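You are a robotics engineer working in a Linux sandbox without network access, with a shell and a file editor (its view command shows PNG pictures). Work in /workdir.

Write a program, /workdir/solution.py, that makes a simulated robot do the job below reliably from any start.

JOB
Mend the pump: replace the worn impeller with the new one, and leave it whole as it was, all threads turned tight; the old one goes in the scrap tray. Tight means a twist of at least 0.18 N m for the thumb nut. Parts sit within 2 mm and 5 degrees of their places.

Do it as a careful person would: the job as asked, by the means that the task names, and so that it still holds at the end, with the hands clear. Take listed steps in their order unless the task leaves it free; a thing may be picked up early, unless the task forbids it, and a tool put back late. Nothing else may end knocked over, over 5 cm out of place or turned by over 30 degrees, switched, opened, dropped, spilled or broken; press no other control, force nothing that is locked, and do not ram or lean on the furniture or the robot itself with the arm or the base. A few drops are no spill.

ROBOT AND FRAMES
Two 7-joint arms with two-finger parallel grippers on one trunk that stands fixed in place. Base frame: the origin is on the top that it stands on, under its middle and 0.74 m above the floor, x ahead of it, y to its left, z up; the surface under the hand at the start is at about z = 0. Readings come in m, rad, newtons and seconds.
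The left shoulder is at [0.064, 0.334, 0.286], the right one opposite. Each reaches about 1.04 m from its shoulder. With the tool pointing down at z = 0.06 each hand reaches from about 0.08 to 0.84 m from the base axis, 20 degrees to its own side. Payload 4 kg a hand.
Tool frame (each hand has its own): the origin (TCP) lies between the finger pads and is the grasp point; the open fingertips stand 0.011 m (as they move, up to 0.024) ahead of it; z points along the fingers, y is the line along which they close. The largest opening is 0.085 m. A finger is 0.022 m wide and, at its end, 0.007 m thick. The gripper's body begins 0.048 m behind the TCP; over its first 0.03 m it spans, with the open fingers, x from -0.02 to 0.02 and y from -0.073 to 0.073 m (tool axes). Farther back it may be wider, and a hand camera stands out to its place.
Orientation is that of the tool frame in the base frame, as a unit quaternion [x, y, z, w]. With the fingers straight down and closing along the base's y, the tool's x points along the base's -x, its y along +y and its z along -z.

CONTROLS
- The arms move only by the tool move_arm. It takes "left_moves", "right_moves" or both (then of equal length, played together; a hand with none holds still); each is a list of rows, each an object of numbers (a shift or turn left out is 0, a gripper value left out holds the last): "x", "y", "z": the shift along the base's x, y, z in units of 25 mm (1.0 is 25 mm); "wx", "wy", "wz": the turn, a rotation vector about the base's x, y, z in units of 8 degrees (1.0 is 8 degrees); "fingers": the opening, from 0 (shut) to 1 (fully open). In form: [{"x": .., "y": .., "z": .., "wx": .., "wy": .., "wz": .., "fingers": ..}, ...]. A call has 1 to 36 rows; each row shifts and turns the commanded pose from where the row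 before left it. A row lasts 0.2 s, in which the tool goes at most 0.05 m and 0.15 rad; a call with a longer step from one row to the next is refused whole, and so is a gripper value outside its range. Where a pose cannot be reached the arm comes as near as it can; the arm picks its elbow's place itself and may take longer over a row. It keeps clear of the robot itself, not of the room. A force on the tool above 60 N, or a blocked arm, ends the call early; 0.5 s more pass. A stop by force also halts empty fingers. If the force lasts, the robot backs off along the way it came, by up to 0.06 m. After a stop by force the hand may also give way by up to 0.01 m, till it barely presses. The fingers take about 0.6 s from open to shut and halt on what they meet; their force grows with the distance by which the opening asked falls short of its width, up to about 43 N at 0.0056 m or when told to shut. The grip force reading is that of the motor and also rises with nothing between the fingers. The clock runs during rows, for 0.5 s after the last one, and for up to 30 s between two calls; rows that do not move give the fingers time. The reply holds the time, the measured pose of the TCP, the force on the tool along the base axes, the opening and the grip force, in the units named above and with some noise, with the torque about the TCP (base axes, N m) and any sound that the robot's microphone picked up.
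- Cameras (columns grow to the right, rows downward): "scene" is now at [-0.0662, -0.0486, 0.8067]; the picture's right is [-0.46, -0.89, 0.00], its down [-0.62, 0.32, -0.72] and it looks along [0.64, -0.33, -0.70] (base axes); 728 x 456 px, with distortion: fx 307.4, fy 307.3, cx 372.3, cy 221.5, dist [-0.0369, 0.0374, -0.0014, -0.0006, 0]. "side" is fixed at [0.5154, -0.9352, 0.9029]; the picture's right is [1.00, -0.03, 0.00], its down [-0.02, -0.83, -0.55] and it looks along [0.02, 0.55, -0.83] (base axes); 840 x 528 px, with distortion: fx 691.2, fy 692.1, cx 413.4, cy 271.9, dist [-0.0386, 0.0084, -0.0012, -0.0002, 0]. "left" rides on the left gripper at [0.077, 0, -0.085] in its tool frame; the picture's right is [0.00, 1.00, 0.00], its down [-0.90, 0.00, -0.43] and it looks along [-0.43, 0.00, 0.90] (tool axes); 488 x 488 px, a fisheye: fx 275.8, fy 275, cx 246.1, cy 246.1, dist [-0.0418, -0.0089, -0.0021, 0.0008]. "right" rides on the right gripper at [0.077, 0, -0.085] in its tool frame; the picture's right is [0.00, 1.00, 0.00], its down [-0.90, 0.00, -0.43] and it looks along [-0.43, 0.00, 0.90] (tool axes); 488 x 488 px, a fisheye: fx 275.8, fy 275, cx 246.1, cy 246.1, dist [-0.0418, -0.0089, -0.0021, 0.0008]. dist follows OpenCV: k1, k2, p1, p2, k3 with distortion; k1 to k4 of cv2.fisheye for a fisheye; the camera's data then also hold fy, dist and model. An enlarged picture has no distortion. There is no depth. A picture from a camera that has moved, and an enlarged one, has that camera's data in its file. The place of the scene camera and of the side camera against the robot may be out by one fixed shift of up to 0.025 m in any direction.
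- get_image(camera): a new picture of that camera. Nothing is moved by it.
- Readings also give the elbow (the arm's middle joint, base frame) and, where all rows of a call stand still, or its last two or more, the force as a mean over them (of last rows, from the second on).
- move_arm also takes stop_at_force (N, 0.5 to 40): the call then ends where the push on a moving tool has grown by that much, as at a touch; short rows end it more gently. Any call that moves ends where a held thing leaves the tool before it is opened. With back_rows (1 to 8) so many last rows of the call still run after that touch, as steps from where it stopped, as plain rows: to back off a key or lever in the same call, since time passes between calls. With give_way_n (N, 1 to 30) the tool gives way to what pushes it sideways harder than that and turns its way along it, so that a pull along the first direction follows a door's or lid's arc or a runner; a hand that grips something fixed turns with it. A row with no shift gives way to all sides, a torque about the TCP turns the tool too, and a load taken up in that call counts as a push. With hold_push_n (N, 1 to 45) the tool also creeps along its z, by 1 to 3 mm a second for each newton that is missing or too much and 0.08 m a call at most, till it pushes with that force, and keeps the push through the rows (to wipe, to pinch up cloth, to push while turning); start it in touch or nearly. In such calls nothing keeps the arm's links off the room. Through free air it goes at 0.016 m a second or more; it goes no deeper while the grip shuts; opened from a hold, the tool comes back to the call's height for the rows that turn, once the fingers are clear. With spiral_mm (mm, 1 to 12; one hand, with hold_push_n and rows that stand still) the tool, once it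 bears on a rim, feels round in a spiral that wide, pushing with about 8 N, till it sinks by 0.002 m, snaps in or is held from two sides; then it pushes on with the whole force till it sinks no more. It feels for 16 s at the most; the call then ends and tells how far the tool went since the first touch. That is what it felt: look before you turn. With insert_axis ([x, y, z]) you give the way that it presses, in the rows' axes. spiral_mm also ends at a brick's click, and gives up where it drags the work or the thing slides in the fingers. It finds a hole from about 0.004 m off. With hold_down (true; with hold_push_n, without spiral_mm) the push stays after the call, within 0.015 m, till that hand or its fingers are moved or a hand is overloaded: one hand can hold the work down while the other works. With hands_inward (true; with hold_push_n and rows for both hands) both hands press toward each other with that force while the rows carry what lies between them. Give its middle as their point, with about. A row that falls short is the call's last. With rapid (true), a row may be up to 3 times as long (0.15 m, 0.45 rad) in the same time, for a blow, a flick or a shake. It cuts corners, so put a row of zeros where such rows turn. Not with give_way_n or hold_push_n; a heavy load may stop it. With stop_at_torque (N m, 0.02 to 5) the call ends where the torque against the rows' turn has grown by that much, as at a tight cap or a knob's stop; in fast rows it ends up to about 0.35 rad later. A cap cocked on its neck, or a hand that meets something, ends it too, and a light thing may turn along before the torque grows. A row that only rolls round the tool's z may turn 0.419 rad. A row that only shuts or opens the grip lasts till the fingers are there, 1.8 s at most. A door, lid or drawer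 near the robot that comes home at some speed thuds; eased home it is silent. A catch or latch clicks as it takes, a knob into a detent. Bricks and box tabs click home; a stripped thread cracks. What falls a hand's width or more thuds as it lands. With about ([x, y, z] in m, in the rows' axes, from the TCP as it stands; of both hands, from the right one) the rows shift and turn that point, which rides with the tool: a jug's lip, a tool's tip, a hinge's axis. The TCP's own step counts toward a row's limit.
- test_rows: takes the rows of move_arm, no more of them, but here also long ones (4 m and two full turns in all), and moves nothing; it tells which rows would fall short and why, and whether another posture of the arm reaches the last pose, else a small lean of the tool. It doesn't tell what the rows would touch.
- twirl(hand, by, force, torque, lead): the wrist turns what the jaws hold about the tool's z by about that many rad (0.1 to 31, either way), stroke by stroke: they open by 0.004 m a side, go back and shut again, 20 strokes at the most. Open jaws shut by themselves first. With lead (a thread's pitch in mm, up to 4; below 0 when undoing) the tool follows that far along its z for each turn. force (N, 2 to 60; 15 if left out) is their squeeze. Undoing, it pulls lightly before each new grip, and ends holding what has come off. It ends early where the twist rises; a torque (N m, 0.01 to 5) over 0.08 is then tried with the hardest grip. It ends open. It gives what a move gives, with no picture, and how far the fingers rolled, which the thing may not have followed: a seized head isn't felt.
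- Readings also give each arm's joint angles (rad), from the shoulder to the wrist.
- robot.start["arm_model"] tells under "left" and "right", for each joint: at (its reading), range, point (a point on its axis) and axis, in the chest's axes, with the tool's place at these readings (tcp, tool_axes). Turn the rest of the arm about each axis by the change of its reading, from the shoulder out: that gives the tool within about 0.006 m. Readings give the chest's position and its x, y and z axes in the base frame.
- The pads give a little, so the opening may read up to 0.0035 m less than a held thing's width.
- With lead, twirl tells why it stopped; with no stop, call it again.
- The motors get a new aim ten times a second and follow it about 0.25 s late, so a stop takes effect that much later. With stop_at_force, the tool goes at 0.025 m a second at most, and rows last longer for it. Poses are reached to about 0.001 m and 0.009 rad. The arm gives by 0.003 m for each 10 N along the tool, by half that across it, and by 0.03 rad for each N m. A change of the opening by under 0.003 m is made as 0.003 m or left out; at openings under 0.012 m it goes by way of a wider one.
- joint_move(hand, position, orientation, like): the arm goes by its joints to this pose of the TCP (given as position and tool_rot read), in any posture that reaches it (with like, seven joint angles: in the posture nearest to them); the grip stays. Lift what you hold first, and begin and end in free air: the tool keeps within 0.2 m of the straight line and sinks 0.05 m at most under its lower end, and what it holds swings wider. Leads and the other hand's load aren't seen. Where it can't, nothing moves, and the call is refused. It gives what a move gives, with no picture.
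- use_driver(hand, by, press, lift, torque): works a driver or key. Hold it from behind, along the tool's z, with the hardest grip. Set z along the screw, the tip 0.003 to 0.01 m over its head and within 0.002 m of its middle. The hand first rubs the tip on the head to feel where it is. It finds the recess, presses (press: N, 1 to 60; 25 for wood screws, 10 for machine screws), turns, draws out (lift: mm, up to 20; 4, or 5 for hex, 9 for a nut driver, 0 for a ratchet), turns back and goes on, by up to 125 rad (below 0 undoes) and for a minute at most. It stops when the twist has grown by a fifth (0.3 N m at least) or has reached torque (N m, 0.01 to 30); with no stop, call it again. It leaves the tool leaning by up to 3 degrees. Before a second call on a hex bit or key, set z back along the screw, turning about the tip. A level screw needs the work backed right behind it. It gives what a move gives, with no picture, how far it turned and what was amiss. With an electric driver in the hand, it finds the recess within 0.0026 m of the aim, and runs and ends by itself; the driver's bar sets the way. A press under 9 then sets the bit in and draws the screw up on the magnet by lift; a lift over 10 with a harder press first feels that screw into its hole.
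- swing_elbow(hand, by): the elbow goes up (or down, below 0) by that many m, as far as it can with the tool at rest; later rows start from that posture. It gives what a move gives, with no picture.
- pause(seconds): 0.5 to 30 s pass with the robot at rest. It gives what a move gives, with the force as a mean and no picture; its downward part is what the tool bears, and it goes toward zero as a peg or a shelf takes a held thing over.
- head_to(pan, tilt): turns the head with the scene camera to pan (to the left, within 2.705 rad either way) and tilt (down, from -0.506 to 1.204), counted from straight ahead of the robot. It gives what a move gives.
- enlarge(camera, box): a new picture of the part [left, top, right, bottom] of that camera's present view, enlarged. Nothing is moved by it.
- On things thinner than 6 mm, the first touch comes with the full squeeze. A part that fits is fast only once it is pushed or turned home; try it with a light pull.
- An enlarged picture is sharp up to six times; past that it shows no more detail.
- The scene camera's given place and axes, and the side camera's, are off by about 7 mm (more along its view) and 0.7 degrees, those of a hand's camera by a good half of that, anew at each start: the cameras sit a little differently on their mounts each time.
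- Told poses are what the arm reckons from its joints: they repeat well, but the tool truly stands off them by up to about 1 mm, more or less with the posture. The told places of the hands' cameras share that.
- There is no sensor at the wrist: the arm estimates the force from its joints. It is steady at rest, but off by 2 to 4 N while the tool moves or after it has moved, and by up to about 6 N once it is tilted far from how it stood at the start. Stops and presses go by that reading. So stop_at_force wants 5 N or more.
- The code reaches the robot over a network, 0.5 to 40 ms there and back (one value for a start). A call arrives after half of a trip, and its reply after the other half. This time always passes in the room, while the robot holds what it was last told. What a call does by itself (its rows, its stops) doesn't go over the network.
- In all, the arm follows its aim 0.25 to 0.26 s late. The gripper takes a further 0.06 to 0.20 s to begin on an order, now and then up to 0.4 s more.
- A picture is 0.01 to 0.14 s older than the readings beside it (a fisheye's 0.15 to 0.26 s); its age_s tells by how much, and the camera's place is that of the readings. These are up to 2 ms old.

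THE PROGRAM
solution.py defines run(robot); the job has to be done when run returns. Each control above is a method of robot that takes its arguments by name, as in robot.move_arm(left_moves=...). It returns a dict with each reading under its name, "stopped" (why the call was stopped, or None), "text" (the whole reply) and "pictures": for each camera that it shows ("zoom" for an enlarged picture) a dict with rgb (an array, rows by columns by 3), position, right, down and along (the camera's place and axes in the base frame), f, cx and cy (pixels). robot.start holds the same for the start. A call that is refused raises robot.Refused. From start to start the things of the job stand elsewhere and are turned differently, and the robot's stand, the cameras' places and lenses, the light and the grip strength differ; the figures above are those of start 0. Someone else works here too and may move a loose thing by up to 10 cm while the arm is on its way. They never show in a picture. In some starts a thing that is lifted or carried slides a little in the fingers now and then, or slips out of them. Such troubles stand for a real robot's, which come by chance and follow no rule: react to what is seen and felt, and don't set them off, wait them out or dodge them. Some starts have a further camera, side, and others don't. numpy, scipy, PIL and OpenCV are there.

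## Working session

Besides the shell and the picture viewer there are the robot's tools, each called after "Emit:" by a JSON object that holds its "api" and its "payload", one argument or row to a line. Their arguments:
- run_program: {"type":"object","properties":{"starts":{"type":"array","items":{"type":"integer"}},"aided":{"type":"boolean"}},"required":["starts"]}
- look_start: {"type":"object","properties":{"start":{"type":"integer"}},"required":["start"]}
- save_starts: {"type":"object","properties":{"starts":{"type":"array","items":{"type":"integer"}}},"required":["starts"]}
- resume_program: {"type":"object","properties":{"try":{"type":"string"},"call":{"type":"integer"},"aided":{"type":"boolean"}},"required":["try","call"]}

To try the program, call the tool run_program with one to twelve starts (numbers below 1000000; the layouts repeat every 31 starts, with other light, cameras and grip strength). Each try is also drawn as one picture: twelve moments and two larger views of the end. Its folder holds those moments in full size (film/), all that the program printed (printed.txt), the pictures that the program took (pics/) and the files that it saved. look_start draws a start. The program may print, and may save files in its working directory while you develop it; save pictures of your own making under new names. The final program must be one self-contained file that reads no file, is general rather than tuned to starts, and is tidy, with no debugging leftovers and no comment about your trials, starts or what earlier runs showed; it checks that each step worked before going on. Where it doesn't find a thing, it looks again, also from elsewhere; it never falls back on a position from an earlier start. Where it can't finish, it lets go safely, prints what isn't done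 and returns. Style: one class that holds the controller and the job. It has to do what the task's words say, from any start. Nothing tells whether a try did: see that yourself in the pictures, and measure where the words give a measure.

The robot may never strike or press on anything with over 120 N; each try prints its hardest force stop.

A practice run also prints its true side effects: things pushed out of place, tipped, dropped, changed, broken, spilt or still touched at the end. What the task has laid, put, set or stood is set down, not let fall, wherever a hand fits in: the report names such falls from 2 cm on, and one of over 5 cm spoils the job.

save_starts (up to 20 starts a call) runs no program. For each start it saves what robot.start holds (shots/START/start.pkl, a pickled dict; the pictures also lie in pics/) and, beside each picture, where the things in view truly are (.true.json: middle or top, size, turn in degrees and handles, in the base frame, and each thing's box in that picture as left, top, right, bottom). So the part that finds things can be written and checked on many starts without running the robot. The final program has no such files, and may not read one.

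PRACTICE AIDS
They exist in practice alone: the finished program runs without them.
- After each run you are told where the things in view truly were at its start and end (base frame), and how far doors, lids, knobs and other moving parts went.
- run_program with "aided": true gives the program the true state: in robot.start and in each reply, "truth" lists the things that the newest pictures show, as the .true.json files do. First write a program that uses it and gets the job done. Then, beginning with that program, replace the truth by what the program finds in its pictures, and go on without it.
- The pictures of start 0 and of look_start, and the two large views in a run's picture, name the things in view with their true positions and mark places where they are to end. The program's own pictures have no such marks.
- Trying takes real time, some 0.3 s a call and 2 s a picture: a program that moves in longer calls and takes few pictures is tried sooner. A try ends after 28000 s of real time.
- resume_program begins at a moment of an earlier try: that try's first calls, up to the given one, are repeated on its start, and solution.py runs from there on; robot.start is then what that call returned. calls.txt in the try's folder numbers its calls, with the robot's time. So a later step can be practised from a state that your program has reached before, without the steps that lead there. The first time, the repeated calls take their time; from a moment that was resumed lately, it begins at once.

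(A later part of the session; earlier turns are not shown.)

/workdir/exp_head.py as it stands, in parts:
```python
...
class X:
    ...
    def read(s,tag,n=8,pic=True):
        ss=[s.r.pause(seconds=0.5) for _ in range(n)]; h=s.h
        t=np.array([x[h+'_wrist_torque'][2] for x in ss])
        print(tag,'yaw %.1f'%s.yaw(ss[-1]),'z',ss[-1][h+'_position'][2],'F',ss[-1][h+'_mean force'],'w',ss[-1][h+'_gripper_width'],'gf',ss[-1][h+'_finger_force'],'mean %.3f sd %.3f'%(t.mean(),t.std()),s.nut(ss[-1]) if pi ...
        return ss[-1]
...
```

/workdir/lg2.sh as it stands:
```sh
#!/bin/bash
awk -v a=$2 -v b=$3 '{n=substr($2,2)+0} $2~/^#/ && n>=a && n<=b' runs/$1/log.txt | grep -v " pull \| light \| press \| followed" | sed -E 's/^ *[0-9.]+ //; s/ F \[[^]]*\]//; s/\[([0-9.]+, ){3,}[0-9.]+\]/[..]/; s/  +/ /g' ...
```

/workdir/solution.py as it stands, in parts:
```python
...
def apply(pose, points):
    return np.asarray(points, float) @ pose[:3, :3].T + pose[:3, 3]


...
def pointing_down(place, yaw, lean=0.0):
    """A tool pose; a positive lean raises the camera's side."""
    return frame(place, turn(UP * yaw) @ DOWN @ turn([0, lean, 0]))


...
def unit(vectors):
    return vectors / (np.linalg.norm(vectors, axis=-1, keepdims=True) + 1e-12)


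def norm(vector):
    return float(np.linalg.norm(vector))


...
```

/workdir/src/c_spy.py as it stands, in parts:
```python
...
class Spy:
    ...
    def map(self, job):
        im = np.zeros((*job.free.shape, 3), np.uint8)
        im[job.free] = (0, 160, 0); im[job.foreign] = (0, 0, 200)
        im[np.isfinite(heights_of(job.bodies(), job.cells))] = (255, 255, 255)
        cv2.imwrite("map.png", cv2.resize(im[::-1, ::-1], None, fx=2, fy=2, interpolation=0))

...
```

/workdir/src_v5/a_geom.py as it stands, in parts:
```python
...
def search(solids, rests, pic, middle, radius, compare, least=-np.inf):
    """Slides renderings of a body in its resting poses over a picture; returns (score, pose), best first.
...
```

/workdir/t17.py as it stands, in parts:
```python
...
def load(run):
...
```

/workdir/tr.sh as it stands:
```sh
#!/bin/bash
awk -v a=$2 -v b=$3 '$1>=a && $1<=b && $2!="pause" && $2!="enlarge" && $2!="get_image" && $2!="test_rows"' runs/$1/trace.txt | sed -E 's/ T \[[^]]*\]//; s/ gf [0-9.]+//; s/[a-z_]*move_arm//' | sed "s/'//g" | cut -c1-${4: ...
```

```bash
cd /workdir && grep "sight tray\|DRAG\|dragged\|on top" runs/047_start22/log.txt | cut -c1-150; ./lg2.sh 047_start22 493 680 120 | grep "sight first"
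```

```text
 488.9 #326 sight tray [[236.4  16.9   0.1] tilt 0.0 yaw -159.2] 0.8 [0.8] | [ 645.7 -543.5  139.9] yaw 145 F [ 0.2  1.8 -1.4] w 24.8 j7 -0.354 el [ 0
 504.9 #337 sight tray [[236.1  16.    0.6] tilt 0.1 yaw -159.1] 0.86 [0.86] | [ 640.5 -550.   161.6] yaw 45 F [-0.7  0.5 -0.2] w 85.3 j7 -1.552 el [ 
 526.1 #355 sight tray [[235.8  18.7   0.5] tilt 0.1 yaw -159.1] 0.76 [0.76] | [ 684.7 -599.6  123. ] yaw 45 F [-0.7  1.5 -1.2] w 14.0 j7 -1.644 el [ 
 712.4 #499 sight tray [[237.3  16.7   0.6] tilt 0.1 yaw -159.1] 0.9 [0.9] | [ 649.7 -617.6  124.8] yaw 154 F [ 0.7 -0.6 -1.4] w 36.7 j7 0.11 el [ 0.3
 733.5 #512 sight tray [[237.1  17.1  -0.9] tilt 0.1 yaw -159.2] 0.73 [0.73] | [ 645.2 -615.1  148.7] yaw 45 F [-0.3 -0.1 -1.8] w 85.3 j7 -1.595 el [ 
 736.0 #516 DRAG first nut [-15.45, 4.14, 0.0] 4.0 [649.23, -617.69, 32.05] | [ 645.2 -615.1  148.7] yaw 45 F [-0.4 -0.3 -1.8] w 85.3 j7 -1.595 el [ 0
 751.2 #522 on top | [ 650.1 -617.2   54.6] yaw 75 F [0.5 1.  2. ] w 0.0 j7 -1.072 el [ 0.43 -0.42  0.46] 
 753.3 #523 dragged | [ 634.9 -613.    54.5] yaw 75 F [ 1.3 -0.2  1.2] w 0.0 j7 -1.04 el [ 0.43 -0.41  0.48] 
 798.4 #538 sight tray [[224.9   8.1  -0.8] tilt 0.1 yaw -160.8] 0.75 [0.75] | [ 630.2 -611.6  150.9] yaw 45 F [-0.8  1.1  0.5] w 84.8 j7 -1.567 el [ 
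 801.1 #542 DRAG first nut [-13.86, 8.0, 0.0] 4.0 [634.46, -612.07, 30.37] | [ 630.2 -611.6  150.9] yaw 45 F [-0.9  1.   0.6] w 84.8 j7 -1.567 el [ 0.
 825.1 #546 on top | [ 634.5 -612.6   54.6] yaw 60 F [-1.   1.2  2.3] w 0.0 j7 -1.278 el [ 0.43 -0.4   0.48] 
 827.2 #547 dragged | [ 620.5 -604.6   54.5] yaw 60 F [-1.6  0.   1. ] w 0.0 j7 -1.253 el [ 0.42 -0.39  0.49] 
 869.7 #562 sight tray [[211.2   2.1  -0.6] tilt 0.1 yaw 16.6] 0.73 [0.54, 0.73, 0.72, 0.73, 0.23, 0.73, 0.21, 0.2, 0.19] | [ 616.8 -603.   149.7] yaw
 873.7 #566 DRAG first nut [-15.45, 4.14, 0.0] 4.0 [620.39, -604.1, 31.17] | [ 616.8 -603.   149.7] yaw 45 F [0.  1.2 0.1] w 85.3 j7 -1.543 el [ 0.4  
 894.3 #570 on top | [ 620.2 -603.2   54.6] yaw 60 F [0.2 0.3 1. ] w 0.0 j7 -1.248 el [ 0.42 -0.39  0.49] 
 896.4 #571 dragged | [ 605.2 -600.2   54.4] yaw 60 F [1.3 0.9 1.7] w 0.0 j7 -1.218 el [ 0.42 -0.39  0.5 ] 
 933.8 #584 sight tray [[197.5  -7.8  -0.7] tilt 0.1 yaw 16.0] 0.74 [0.74] | [ 598.7 -599.9  150.9] yaw 45 F [ 0.7 -0.4 -0.4] w 84.8 j7 -1.506 el [ 0.
 936.3 #588 DRAG first nut [-13.86, 8.0, 0.0] 4.0 [602.6, -602.7, 32.42] | [ 598.7 -599.9  150.9] yaw 45 F [ 0.6 -0.6 -0.5] w 84.8 j7 -1.506 el [ 0.39
 956.0 #592 on top | [ 602.5 -602.5   54.4] yaw 60 F [ 0.4 -0.1  2.7] w 0.0 j7 -1.222 el [ 0.42 -0.39  0.5 ] 
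 958.1 #593 dragged | [ 588.7 -595.6   54.5] yaw 60 F [ 2.3 -0.9  2.4] w 0.0 j7 -1.203 el [ 0.41 -0.38  0.51] 
 999.0 #608 sight tray [[185.  -14.   -0.4] tilt 0.1 yaw 14.2] 0.73 [0.73] | [ 585.9 -593.8  150.5] yaw 45 F [0.1 0.1 0. ] w 85.3 j7 -1.491 el [ 0.39 
1001.5 #612 DRAG first nut [-13.86, 8.0, 0.0] 4.0 [589.72, -596.43, 31.67] | [ 585.9 -593.8  150.5] yaw 45 F [ 0.1  0.2 -0.1] w 85.3 j7 -1.491 el [ 0.
1020.8 #616 on top | [ 589.8 -595.9   54.2] yaw 60 F [-0.7  1.6  3.6] w 0.0 j7 -1.213 el [ 0.41 -0.39  0.51] 
1022.9 #617 dragged | [ 576.5 -587.9   54.1] yaw 60 F [ 0.1 -1.1  2.4] w 0.0 j7 -1.192 el [ 0.4  -0.38  0.52] 
1066.6 #632 sight tray [[170.5 -20.3   0.1] tilt 0.4 yaw 11.6] 0.81 [0.81] | [ 572.3 -585.6  150.5] yaw 45 F [-0.6  1.   0.2] w 84.8 j7 -1.475 el [ 0.
1077.2 #636 DRAG first nut [13.86, 8.0, 0.0] 4.0 [575.22, -587.82, 32.41] | [ 572.3 -585.6  150.6] yaw 45 F [-0.6  1.   0.1] w 84.8 j7 -1.475 el [ 0.3
1096.7 #640 on top | [ 574.9 -587.6   54.3] yaw 45 F [0.1 1.7 2.8] w 0.0 j7 -1.417 el [ 0.41 -0.37  0.52] 
1098.8 #641 dragged | [ 588.4 -578.6   55.2] yaw 45 F [-0.5  2.2  3. ] w 0.0 j7 -1.456 el [ 0.41 -0.37  0.52] 
1116.5 #650 sight tray [[170.5 -20.5   0.1] tilt 0.3 yaw -168.4] 0.83 [0.72, 0.83, 0.83, 0.82, 0.28, 0.22, 0.17, 0.19, 0.17, 0.19, 0.17, 0.11] | [ 572
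1121.1 #654 DRAG first nut [15.45, 4.14, 0.0] 4.0 [573.24, -577.79, 32.8] | [ 572.2 -585.4  150.9] yaw 45 F [0.9 1.1 0.1] w 85.3 j7 -1.497 el [ 0.37 -
1133.6 #658 on top | [ 572.6 -578.5   54.6] yaw 45 F [-2.3  0.   4.6] w 0.0 j7 -1.431 el [ 0.4  -0.37  0.52] 
1135.7 #659 dragged | [ 587.6 -574.5   54.8] yaw 45 F [-3.2 -1.1  6.5] w 0.0 j7 -1.468 el [ 0.41 -0.36  0.52] 
1164.7 #672 sight tray [[175.8 -19.8   0.1] tilt 0.5 yaw -168.4] 0.82 [0.82] | [ 583.1 -576.1  152.5] yaw 45 F [-0.5 -0.6  0.7] w 84.8 j7 -1.529 el [ 
1352.9 #816 sight tray [[175.7 -20.2  -0.5] tilt 0.5 yaw -168.2] 0.68 [0.68, 0.63, 0.63, 0.63, 0.43, 0.21, 0.19, 0.17, 0.2, 0.2, 0.16] | [ 567.  -547.
#497 sight first nut [[195.8 -30.5 15.9] tilt 77.7 yaw -146.8] 0.97 [..] | [ 649.7 -617.6 124.9] yaw 154 w 36.7 j7 0.11 
#510 sight first nut [[195.8 -30.3 16.5] tilt 78.3 yaw -146.7] 0.97 [..] | [ 645.2 -615.1 148.7] yaw 45 w 85.3 j7 -1.595
#530 sight first nut [[182.3 -37.8 16.1] tilt 75.6 yaw -149.9] 0.9 [..] | [ 644.8 -616.1 150.7] yaw 45 w 84.8 j7 -1.6 el
#536 sight first nut [[182.5 -37.6 15. ] tilt 75.5 yaw -149.6] 0.95 [..] | [ 630.2 -611.6 150.9] yaw 45 w 84.8 j7 -1.567
#554 sight first nut [[167. -41.2 15.5] tilt 74.9 yaw -153.1] 0.91 [..] | [ 629.8 -610.8 148.9] yaw 45 w 85.3 j7 -1.562 
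#560 sight first nut [[166.9 -41.6 15.7] tilt 74.9 yaw -153.2] 0.92 [..] | [ 616.8 -603. 149.7] yaw 45 w 85.3 j7 -1.543 
#576 sight first nut [[152.8 -51. 16.3] tilt 74.9 yaw -153.9] 0.9 [..] | [ 616. -603.4 150.6] yaw 45 w 84.8 j7 -1.545 el
#582 sight first nut [[152.9 -51.2 16.2] tilt 74.4 yaw -154.3] 0.93 [..] | [ 598.7 -599.9 151. ] yaw 45 w 84.8 j7 -1.506
#600 sight first nut [[139.3 -55.9 16.1] tilt 75.0 yaw -155.9] 0.92 [..] | [ 599.4 -599.5 151.3] yaw 45 w 85.3 j7 -1.508
#606 sight first nut [[138.7 -56.1 15.9] tilt 77.1 yaw -154.9] 0.85 [..] | [ 585.9 -593.8 150.5] yaw 45 w 85.3 j7 -1.491
#624 sight first nut [[123. -59.6 16. ] tilt 74.1 yaw -129.4] 0.9 [..] | [ 586.1 -593.8 150.2] yaw 45 w 84.8 j7 -1.501 e
#630 sight first nut [[123. -59.6 16.1] tilt 74.1 yaw -129.3] 0.9 [..] | [ 572.3 -585.6 150.6] yaw 45 w 84.8 j7 -1.475 e
#648 sight first nut [[118.7 -53.5 20.4] tilt 90.3 yaw -164.0] 0.74 [..] | [ 572.2 -585.4 150.9] yaw 45 w 85.3 j7 -1.497
#666 sight first nut [[124.8 -44.6 17.7] tilt 77.0 yaw -168.6] 0.85 [..] | [ 573.5 -577.9 154. ] yaw 45 w 84.8 j7 -1.51 
#670 sight first nut [[125. -44.1 16.8] tilt 76.8 yaw -138.4] 0.91 [..] | [ 583.1 -576.1 152.5] yaw 45 w 84.8 j7 -1.529 
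```

```bash
cd /workdir && ./lg2.sh 047_start7 20 216 170 | grep -v "pull" | cut -c1-175 | head -48; python3 - <<'E'
import pickle,sys,glob
sys.path.insert(0,'/workdir')
from solution import *
st=pickle.load(open(glob.glob('shots/*/start.pkl')[0],'rb'))
print(st['arm_model']['right']['range'],st['arm_model']['left']['range'])
i,c,s=pickle.load(open('runs/047_start5/state4.pkl','rb'))
def bend(pose):
    out,upper,fore=apply(pose,s['wrist'])-s['shoulder'],s['upper_arm'],s['forearm']
    steep=np.arcsin(unit(out)[2])-np.arccos((out@out+fore**2-upper**2)/(2*norm(out)*fore))
    return np.arccos(pose[:3,2]@np.r_[unit(out[:2])*np.cos(steep),np.sin(steep)])
for p,q in (((.4584,-.2161,.0406),1.799),((.484,-.1908,.0667),1.965),((.4848,-.1907,.1516),2.054)):
    print(q,[round(bend(pointing_down(p,np.radians(45),np.radians(l))),3) for l in (54,-54)])
E
```

```text
#23 view | [ 525.1 -473.2 230.5] yaw 165 w 85.1 j7 -0.648 el [ 0.24 -0.6 0.56] 
#29 view | [ 503.8 -407.8 230.5] yaw -120 w 85.1 j7 0.328 el [ 0.27 -0.62 0.51] 
#29 PUMP [558.65, -417.76, -0.0] -45.0 0.81 [-1.12, 2.76, -2.79] [0.13, 0.15, 0.24] | [ 503.8 -407.8 230.5] yaw -120 w 85.1 j7 0.328 el [ 0.27 -0.62 0.51] 
#29 hit tray 0.89 [[204.3 -70.7 -0. ] tilt 0.0 yaw 165.0] | [ 503.8 -407.8 230.5] yaw -120 w 85.1 j7 0.328 el [ 0.27 -0.62 0.51] 
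#29 hit new impeller 0.89 [[-157.8 16.3 -0. ] tilt 0.0 yaw 45.0] | [ 503.8 -407.8 230.5] yaw -120 w 85.1 j7 0.328 el [ 0.27 -0.62 0.51] 
#32 ELBOW | [ 504.2 -407.7 230.8] yaw -120 w 85.1 j7 1.025 el [ 0.22 -0.42 0.67] 
#38 seat [[-49.9 -13.5 109. ] tilt 0.0 yaw -0.0] 0.84 | [ 513.1 -392.5 173.9] yaw 45 w 36.1 j7 -2.314 el [ 0.25 -0.39 0.66] 
#42 grip first nut | [ 512.7 -392.5 134. ] yaw 45 w 26.0 j7 -2.478 el [ 0.27 -0.43 0.64] 
#125 test [-135.0, 0.0] right hand would fall short: row 4, 5, 6, 7, 14 (row 4: joint 6, 7 at its end (1 is at the shoulder); short by 0.01 m and 0.0 rad; another posture
#127 test [-105.0, 0.0] right hand would fall short: row 4, 5, 6, 7, 8, 9, 10, 11, 12, 13, 14 (row 4: joint 6, 7 at its end (1 is at the shoulder); short by 0.01 m and 0.
#129 test [135.0, 0.0] right hand would fall short: row 4 (row 4: joint 6, 7 at its end (1 is at the shoulder); short by 0.01 m and 0.0 rad; another posture of the arm re
#131 test [105.0, 0.0] right hand would fall short: row 4 (row 4: joint 6, 7 at its end (1 is at the shoulder); short by 0.01 m and 0.0 rad; another posture of the arm re
#133 test [75.0, 0.0] right hand would fall short: row 4 (row 4: joint 6, 7 at its end (1 is at the shoulder); short by 0.01 m and 0.0 rad; another posture of the arm rea
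#135 test [45.0, 0.0] right hand would fall short: row 4 (row 4: joint 6, 7 at its end (1 is at the shoulder); short by 0.01 m and 0.0 rad; another posture of the arm rea
#137 test [15.0, 0.0] right hand would fall short: row 4 (row 4: joint 6, 7 at its end (1 is at the shoulder); short by 0.01 m and 0.0 rad; another posture of the arm rea
#139 test [-15.0, 0.0] right hand would fall short: row 4 (row 4: joint 6, 7 at its end (1 is at the shoulder); short by 0.01 m and 0.0 rad; another posture of the arm re
#141 test [-45.0, 0.0] right hand would fall short: row 4 (row 4: joint 6, 7 at its end (1 is at the shoulder); short by 0.01 m and 0.0 rad; another posture of the arm re
#143 test [-75.0, 0.0] right hand would fall short: row 4 (row 4: joint 6, 7 at its end (1 is at the shoulder); short by 0.01 m and 0.0 rad; another posture of the arm re
#145 test [-165.0, 0.0] right hand would fall short: row 4, 5, 6, 7 (row 4: joint 6, 7 at its end (1 is at the shoulder); short by 0.01 m and 0.0 rad; another posture of 
#147 test [165.0, 0.0] right hand would fall short: row 4 (row 4: joint 6, 7 at its end (1 is at the shoulder); short by 0.01 m and 0.0 rad; another posture of the arm re
#149 test [-135.0, 0.0] right hand would fall short: row 4, 5, 6, 7, 14 (row 4: joint 6, 7 at its end (1 is at the shoulder); short by 0.01 m and 0.0 rad; another posture
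#151 test [-105.0, 0.0] right hand would fall short: row 4, 5, 6, 7, 8, 9, 10, 11, 12, 13, 14 (row 4: joint 6, 7 at its end (1 is at the shoulder); short by 0.01 m and 0.
#153 test [135.0, 0.0] right hand would fall short: row 4 (row 4: joint 6, 7 at its end (1 is at the shoulder); short by 0.01 m and 0.0 rad; another posture of the arm re
#155 test [105.0, 0.0] right hand would fall short: row 4 (row 4: joint 6, 7 at its end (1 is at the shoulder); short by 0.01 m and 0.0 rad; another posture of the arm re
#157 test [75.0, 0.0] right hand would fall short: row 4 (row 4: joint 6, 7 at its end (1 is at the shoulder); short by 0.01 m and 0.0 rad; another posture of the arm rea
#159 test [45.0, 0.0] right hand would fall short: row 4 (row 4: joint 6, 7 at its end (1 is at the shoulder); short by 0.01 m and 0.0 rad; another posture of the arm rea
#161 test [15.0, 0.0] right hand would fall short: row 4 (row 4: joint 6, 7 at its end (1 is at the shoulder); short by 0.01 m and 0.0 rad; another posture of the arm rea
#163 test [-15.0, 0.0] right hand would fall short: row 4 (row 4: joint 6, 7 at its end (1 is at the shoulder); short by 0.01 m and 0.0 rad; another posture of the arm re
#165 test [-45.0, 0.0] right hand would fall short: row 4 (row 4: joint 6, 7 at its end (1 is at the shoulder); short by 0.01 m and 0.0 rad; another posture of the arm re
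#167 test [-75.0, 0.0] right hand would fall short: row 4 (row 4: joint 6, 7 at its end (1 is at the shoulder); short by 0.01 m and 0.0 rad; another posture of the arm re
#169 test [-165.0, 0.0] right hand would fall short: row 4, 5, 6, 7 (row 4: joint 6, 7 at its end (1 is at the shoulder); short by 0.01 m and 0.0 rad; another posture of 
#171 test [165.0, 0.0] right hand would fall short: row 4 (row 4: joint 6, 7 at its end (1 is at the shoulder); short by 0.01 m and 0.0 rad; another posture of the arm re
#173 test [-165.0, 0.0] right hand would fall short: row 4, 5, 6, 7 (row 4: joint 6, 7 at its end (1 is at the shoulder); short by 0.01 m and 0.0 rad; another posture of 
#175 test [-135.0, 0.0] right hand would fall short: row 4, 5, 6, 7, 14 (row 4: joint 6, 7 at its end (1 is at the shoulder); short by 0.01 m and 0.0 rad; another posture
#177 test [-105.0, 0.0] right hand would fall short: row 4, 5, 6, 7, 8, 9, 10, 11, 12, 13, 14 (row 4: joint 6, 7 at its end (1 is at the shoulder); short by 0.01 m and 0.
#179 test [165.0, 0.0] right hand would fall short: row 4 (row 4: joint 6, 7 at its end (1 is at the shoulder); short by 0.01 m and 0.0 rad; another posture of the arm re
#181 test [135.0, 0.0] right hand would fall short: row 4 (row 4: joint 6, 7 at its end (1 is at the shoulder); short by 0.01 m and 0.0 rad; another posture of the arm re
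#183 test [105.0, 0.0] right hand would fall short: row 4 (row 4: joint 6, 7 at its end (1 is at the shoulder); short by 0.01 m and 0.0 rad; another posture of the arm re
#185 test [75.0, 0.0] right hand would fall short: row 4 (row 4: joint 6, 7 at its end (1 is at the shoulder); short by 0.01 m and 0.0 rad; another posture of the arm rea
#187 test [45.0, 0.0] right hand would fall short: row 4 (row 4: joint 6, 7 at its end (1 is at the shoulder); short by 0.01 m and 0.0 rad; another posture of the arm rea
#189 test [15.0, 0.0] right hand would fall short: row 4 (row 4: joint 6, 7 at its end (1 is at the shoulder); short by 0.01 m and 0.0 rad; another posture of the arm rea
#191 test [-15.0, 0.0] right hand would fall short: row 4 (row 4: joint 6, 7 at its end (1 is at the shoulder); short by 0.01 m and 0.0 rad; another posture of the arm re
#193 test [-45.0, 0.0] right hand would fall short: row 4 (row 4: joint 6, 7 at its end (1 is at the shoulder); short by 0.01 m and 0.0 rad; another posture of the arm re
#195 test [-75.0, 0.0] right hand would fall short: row 4 (row 4: joint 6, 7 at its end (1 is at the shoulder); short by 0.01 m and 0.0 rad; another posture of the arm re
#196 HITCH there is no room to set the first nut down | [ 512.1 -390.9 163.1] yaw 52 w 26.0 j7 3.061 el [ 0.36 -0.62 0.32] 
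#199 held first nut [-0.0, -0.0, 23.8] -> [0.42, -0.24, 24.64] [-0.03, -0.33] 0.95 | [ 511. -390.1 177.7] yaw 52 w 26.0 j7 3.056 el [ 0.36 -0.62 0.34] 
#200 test [-135.0, -0.03] right hand would fall short: row 14 (row 14: joint 6, 7 at its end (1 is at the shoulder); short by 0.0 m and 0.087 rad; another posture of the 
#202 test [-105.0, -0.03] right hand would fall short: row 8, 9, 10, 11, 12, 13, 14 (row 8: joint 6, 7 at its end (1 is at the shoulder); short by 0.109 m and 0.489 rad; 
[[-3.05433, 3.05433], [-2.19911, 2.19911], [-3.05433, 3.05433], [0.03491, 2.53073], [-3.05433, 3.05433], [-2.04204, 2.04204], [-3.05433, 3.05433]] [[-3.05433, 3.05433], [-2.19911, 2.19911], [-3.05433, 3.05433], [0.03491, 2.53073], [-3.05433, 3.05433], [-2.04204, 2.04204], [-3.05433, 3.05433]]
1.799 [np.float64(1.807), np.float64(1.196)]
1.965 [np.float64(1.971), np.float64(1.108)]
2.054 [np.float64(2.097), np.float64(0.886)]
```

```bash
cd /workdir && ./tr.sh 047_start7 26 124 | sed 's/F \[[^]]*\]//; s/\[\] *$//' | cut -c1-170 | awk 'NR<26 || /wz/ || NR>84'; python3 - <<'E'
import glob,re,numpy as np
rows=[]
for f in sorted(glob.glob('runs/0[2-4][0-9]*/trace.txt')):
    q=[list(map(float,m.split(','))) for m in re.findall(r' q \[([^\]]*)\]',open(f).read())]
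    L=open(f.replace('trace','log')).read()
    m=re.search(r'=== STEP 1 call (\d+)',L); 
    if not m or '=== STEP 0' not in L or int(f[5:8])<27: continue
    t=[l for l in open(f) if 42<int(l.split()[0])<120 and 'move_arm' in l]
    q=np.array([list(map(float,re.search(r' q \[([^\]]*)\]',l)[1].split(','))) for l in t])
    rows.append((f[5:-10],np.abs(q[:,6]).max().round(2),np.abs(q[:,5]).max().round(2),np.abs(q[:,4]).max().round(2),q[:,1].max().round(2)))
rows.sort(key=lambda r:-r[1]); print(len(rows)); [print(*r) for r in rows[:8]]
E
```

```text
31  1 {} t 48.5 [0.5038, -0.4078, 0.2305]  w 0.0851 q [2.173, -1.021, 1.447, 1.632, 1.014, 1.642, 0.328] 
32 swing_elbow 0  t 51.3 [0.5042, -0.4077, 0.2308]  w 0.0851 q [2.52, -0.449, 2.56, 1.62, 0.264, 1.15, 1.025] 
33  9 {wz: -2.71} t 55.2 [0.5043, -0.4076, 0.2306]  w 0.0851 q [2.873, -0.405, 3.081, 1.604, 0.028, 1.134, -2.159] 
34  2 {x: 0.18, y: 0.3, z: -0.77} t 56.1 [0.5131, -0.3921, 0.192]  w 0.0851 q [2.798, -0.468, 2.916, 1.655, 0.12, 1.033, -2.276] 
35  1 {z: -0.7} t 56.8 [0.513, -0.3924, 0.1737]  w 0.0851 q [2.758, -0.497, 2.857, 1.682, 0.162, 0.986, -2.314] 
36  1 {fingers: 0.42} t 58.0 [0.5131, -0.3925, 0.1739]  w 0.0361 q [2.758, -0.497, 2.857, 1.682, 0.162, 0.986, -2.314] 
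39  1 {z: -0.8} t 60.0 [0.5136, -0.3923, 0.1543]  w 0.0361 q [2.716, -0.534, 2.791, 1.71, 0.22, 0.937, -2.368] 
40  1 {fingers: 0.44} t 60.7 [0.5134, -0.3924, 0.1546]  w 0.0357 q [2.716, -0.532, 2.791, 1.712, 0.22, 0.937, -2.367] 
41  5 {z: -0.16} t 62.2 [0.513, -0.3928, 0.1339]  w 0.0357 q [2.623, -0.588, 2.646, 1.742, 0.344, 0.901, -2.478] 
42  1 {fingers: 0.0} t 63.3 [0.5127, -0.3925, 0.134]  w 0.026 q [2.623, -0.588, 2.646, 1.744, 0.344, 0.901, -2.478] 
43  1 {z: 0.02} t 64.1 [0.5127, -0.3925, 0.134]  w 0.026 q [2.601, -0.595, 2.611, 1.742, 0.368, 0.908, -2.501] 
44  8 {wz: 2.81} t 67.4 [0.5142, -0.3906, 0.1345]  w 0.026 q [2.241, -1.257, 1.452, 1.759, 1.244, 1.62, -0.096] 
45  1 {fingers: 0.43} t 69.2 [0.5143, -0.3908, 0.1347]  w 0.0368 q [2.241, -1.257, 1.454, 1.761, 1.244, 1.618, -0.091] 
46  8 {wz: 2.81} t 72.8 [0.5134, -0.3923, 0.1348]  w 0.0368 q [2.313, -1.501, 1.166, 1.756, 1.421, 1.95, 2.96] 
47  1 {z: -0.02} t 73.7 [0.513, -0.3927, 0.134]  w 0.0368 q [2.306, -1.485, 1.189, 1.759, 1.41, 1.925, 2.96] 
48  1 {fingers: 0.0} t 74.8 [0.5126, -0.3921, 0.1348]  w 0.026 q [2.306, -1.484, 1.187, 1.758, 1.405, 1.925, 2.96] 
49  1 {z: 0.02} t 75.6 [0.5126, -0.3921, 0.1348]  w 0.026 q [2.295, -1.461, 1.215, 1.758, 1.389, 1.894, 2.967] 
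50  8 {wz: 2.81} t 76.8 [0.5127, -0.3921, 0.1348]  w 0.026 q [2.347, -1.566, 1.082, 1.754, 1.468, 2.049, 3.06] 
51  1 {fingers: 0.43} t 77.8 [0.5122, -0.3916, 0.1351]  w 0.0368 q [2.349, -1.566, 1.08, 1.758, 1.466, 2.049, 3.065] 
52  8 {wz: -2.81} t 80.9 [0.5124, -0.3918, 0.135]  w 0.0368 q [2.442, -0.674, 2.332, 1.747, 0.571, 0.981, 0.572] 
53  1 {z: -0.02} t 81.7 [0.5123, -0.392, 0.1349]  w 0.0368 q [2.44, -0.674, 2.332, 1.747, 0.572, 0.981, 0.576] 
54  1 {fingers: 0.0} t 82.8 [0.5129, -0.3925, 0.1348]  w 0.026 q [2.44, -0.672, 2.332, 1.747, 0.574, 0.977, 0.574] 
55  1 {z: 0.02} t 83.5 [0.5129, -0.3925, 0.1348]  w 0.026 q [2.44, -0.672, 2.332, 1.747, 0.574, 0.977, 0.574] 
56  8 {wz: 2.81} t 86.9 [0.5142, -0.3908, 0.1357]  w 0.026 q [2.351, -1.562, 1.082, 1.758, 1.471, 2.044, 3.061] 
57  1 {fingers: 0.43} t 88.3 [0.5142, -0.3908, 0.1356]  w 0.0368 q [2.351, -1.562, 1.082, 1.758, 1.471, 2.044, 3.061] 
58  8 {wz: -2.81} t 91.4 [0.5121, -0.3913, 0.1348]  w 0.0368 q [2.445, -0.67, 2.34, 1.747, 0.564, 0.977, 0.583] 
62  8 {wz: 2.81} t 97.8 [0.5135, -0.3911, 0.1342]  w 0.026 q [2.349, -1.564, 1.084, 1.759, 1.471, 2.044, 3.058] 
64  8 {wz: -2.81} t 102.3 [0.5127, -0.3917, 0.1348]  w 0.0363 q [2.443, -0.672, 2.335, 1.747, 0.571, 0.979, 0.576] 
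68  8 {wz: 2.81} t 108.3 [0.5139, -0.391, 0.1354]  w 0.026 q [2.349, -1.562, 1.084, 1.756, 1.468, 2.042, 3.063] 
70  8 {wz: -2.81} t 112.9 [0.5124, -0.3913, 0.1354]  w 0.0363 q [2.445, -0.67, 2.337, 1.747, 0.567, 0.979, 0.578] 
74  8 {wz: 2.81} t 118.9 [0.514, -0.3908, 0.1356]  w 0.026 q [2.351, -1.564, 1.08, 1.756, 1.47, 2.046, 3.06] 
76  8 {wz: -2.81} t 123.6 [0.5126, -0.3915, 0.1356]  w 0.0363 q [2.44, -0.672, 2.332, 1.747, 0.571, 0.979, 0.574] 
80  8 {wz: 2.81} t 129.8 [0.5139, -0.3908, 0.136]  w 0.026 q [2.349, -1.562, 1.08, 1.758, 1.47, 2.044, 3.06] 
82  8 {wz: -2.81} t 134.3 [0.5122, -0.3912, 0.1369]  w 0.0363 q [2.447, -0.663, 2.339, 1.751, 0.567, 0.976, 0.571] 
86  8 {wz: 2.81} t 140.5 [0.5138, -0.3908, 0.1372]  w 0.026 q [2.353, -1.56, 1.079, 1.754, 1.468, 2.049, 3.06] 
88  8 {wz: -2.81} t 145.4 [0.5126, -0.3918, 0.1373]  w 0.0363 q [2.445, -0.667, 2.337, 1.744, 0.562, 0.984, 0.579] 
92  8 {wz: 2.81} t 151.4 [0.5139, -0.3909, 0.1372]  w 0.026 q [2.351, -1.56, 1.079, 1.756, 1.468, 2.046, 3.056] 
94  8 {wz: -2.81} t 156.2 [0.5127, -0.3917, 0.1379]  w 0.0363 q [2.443, -0.665, 2.335, 1.744, 0.564, 0.984, 0.583] 
98  8 {wz: 2.81} t 162.3 [0.5137, -0.391, 0.1384]  w 0.026 q [2.351, -1.557, 1.079, 1.754, 1.464, 2.046, 3.061] 
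102  8 {wz: -2.81} t 168.3 [0.5125, -0.3911, 0.1375]  w 0.0368 q [2.449, -0.663, 2.34, 1.749, 0.565, 0.979, 0.578] 
106  8 {wz: 2.81} t 174.3 [0.5138, -0.391, 0.1381]  w 0.026 q [2.351, -1.557, 1.08, 1.754, 1.464, 2.047, 3.058] 
110  8 {wz: -2.81} t 180.2 [0.5124, -0.3922, 0.1383]  w 0.0363 q [2.447, -0.663, 2.34, 1.742, 0.559, 0.984, 0.588] 
114  8 {wz: 2.81} t 186.0 [0.5135, -0.3909, 0.1391]  w 0.026 q [2.349, -1.555, 1.077, 1.758, 1.466, 2.046, 3.056] 
117  1 {fingers: 0.43} t 189.0 [0.5136, -0.3909, 0.1391]  w 0.0363 q [2.347, -1.555, 1.079, 1.758, 1.464, 2.042, 3.058] 
118  8 {wz: -2.81} t 192.2 [0.5126, -0.3916, 0.1393]  w 0.0363 q [2.445, -0.665, 2.339, 1.738, 0.557, 0.99, 0.588] 
119  1 {} t 192.9 [0.5126, -0.3917, 0.1392]  w 0.0363 q [2.445, -0.665, 2.337, 1.74, 0.557, 0.99, 0.588] 
120  1 {fingers: 0.0} t 194.0 [0.5133, -0.3919, 0.1391]  w 0.026 q [2.445, -0.665, 2.339, 1.738, 0.559, 0.988, 0.588] 
121  1 {z: 0.02} t 194.8 [0.5133, -0.3919, 0.1391]  w 0.026 q [2.445, -0.665, 2.339, 1.738, 0.559, 0.988, 0.588] 
122  8 {wz: 2.81} t 198.2 [0.5134, -0.3911, 0.1398]  w 0.026 q [2.351, -1.552, 1.08, 1.754, 1.461, 2.047, 3.061] 
123  1 {z: 0.16} t 198.9 [0.5131, -0.391, 0.1429]  w 0.026 q [2.353, -1.545, 1.079, 1.751, 1.456, 2.049, 3.06] 
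124  5 {z: 0.16} t 201.2 [0.5121, -0.3909, 0.1631]  w 0.026 q [2.358, -1.504, 1.063, 1.721, 1.417, 2.063, 3.061] 
85
047_start7 3.06 2.05 1.47 -0.6
029_start7 2.62 1.65 1.25 -0.6
028_start20 2.15 1.23 0.92 0.92
047_start5 2.14 1.31 1.01 0.99
032_start20 2.12 1.28 0.93 0.92
030_start5 2.07 1.3 1.0 0.98
033_start17 2.07 1.2 0.9 0.89
033_start24 2.05 1.3 0.96 0.99
```

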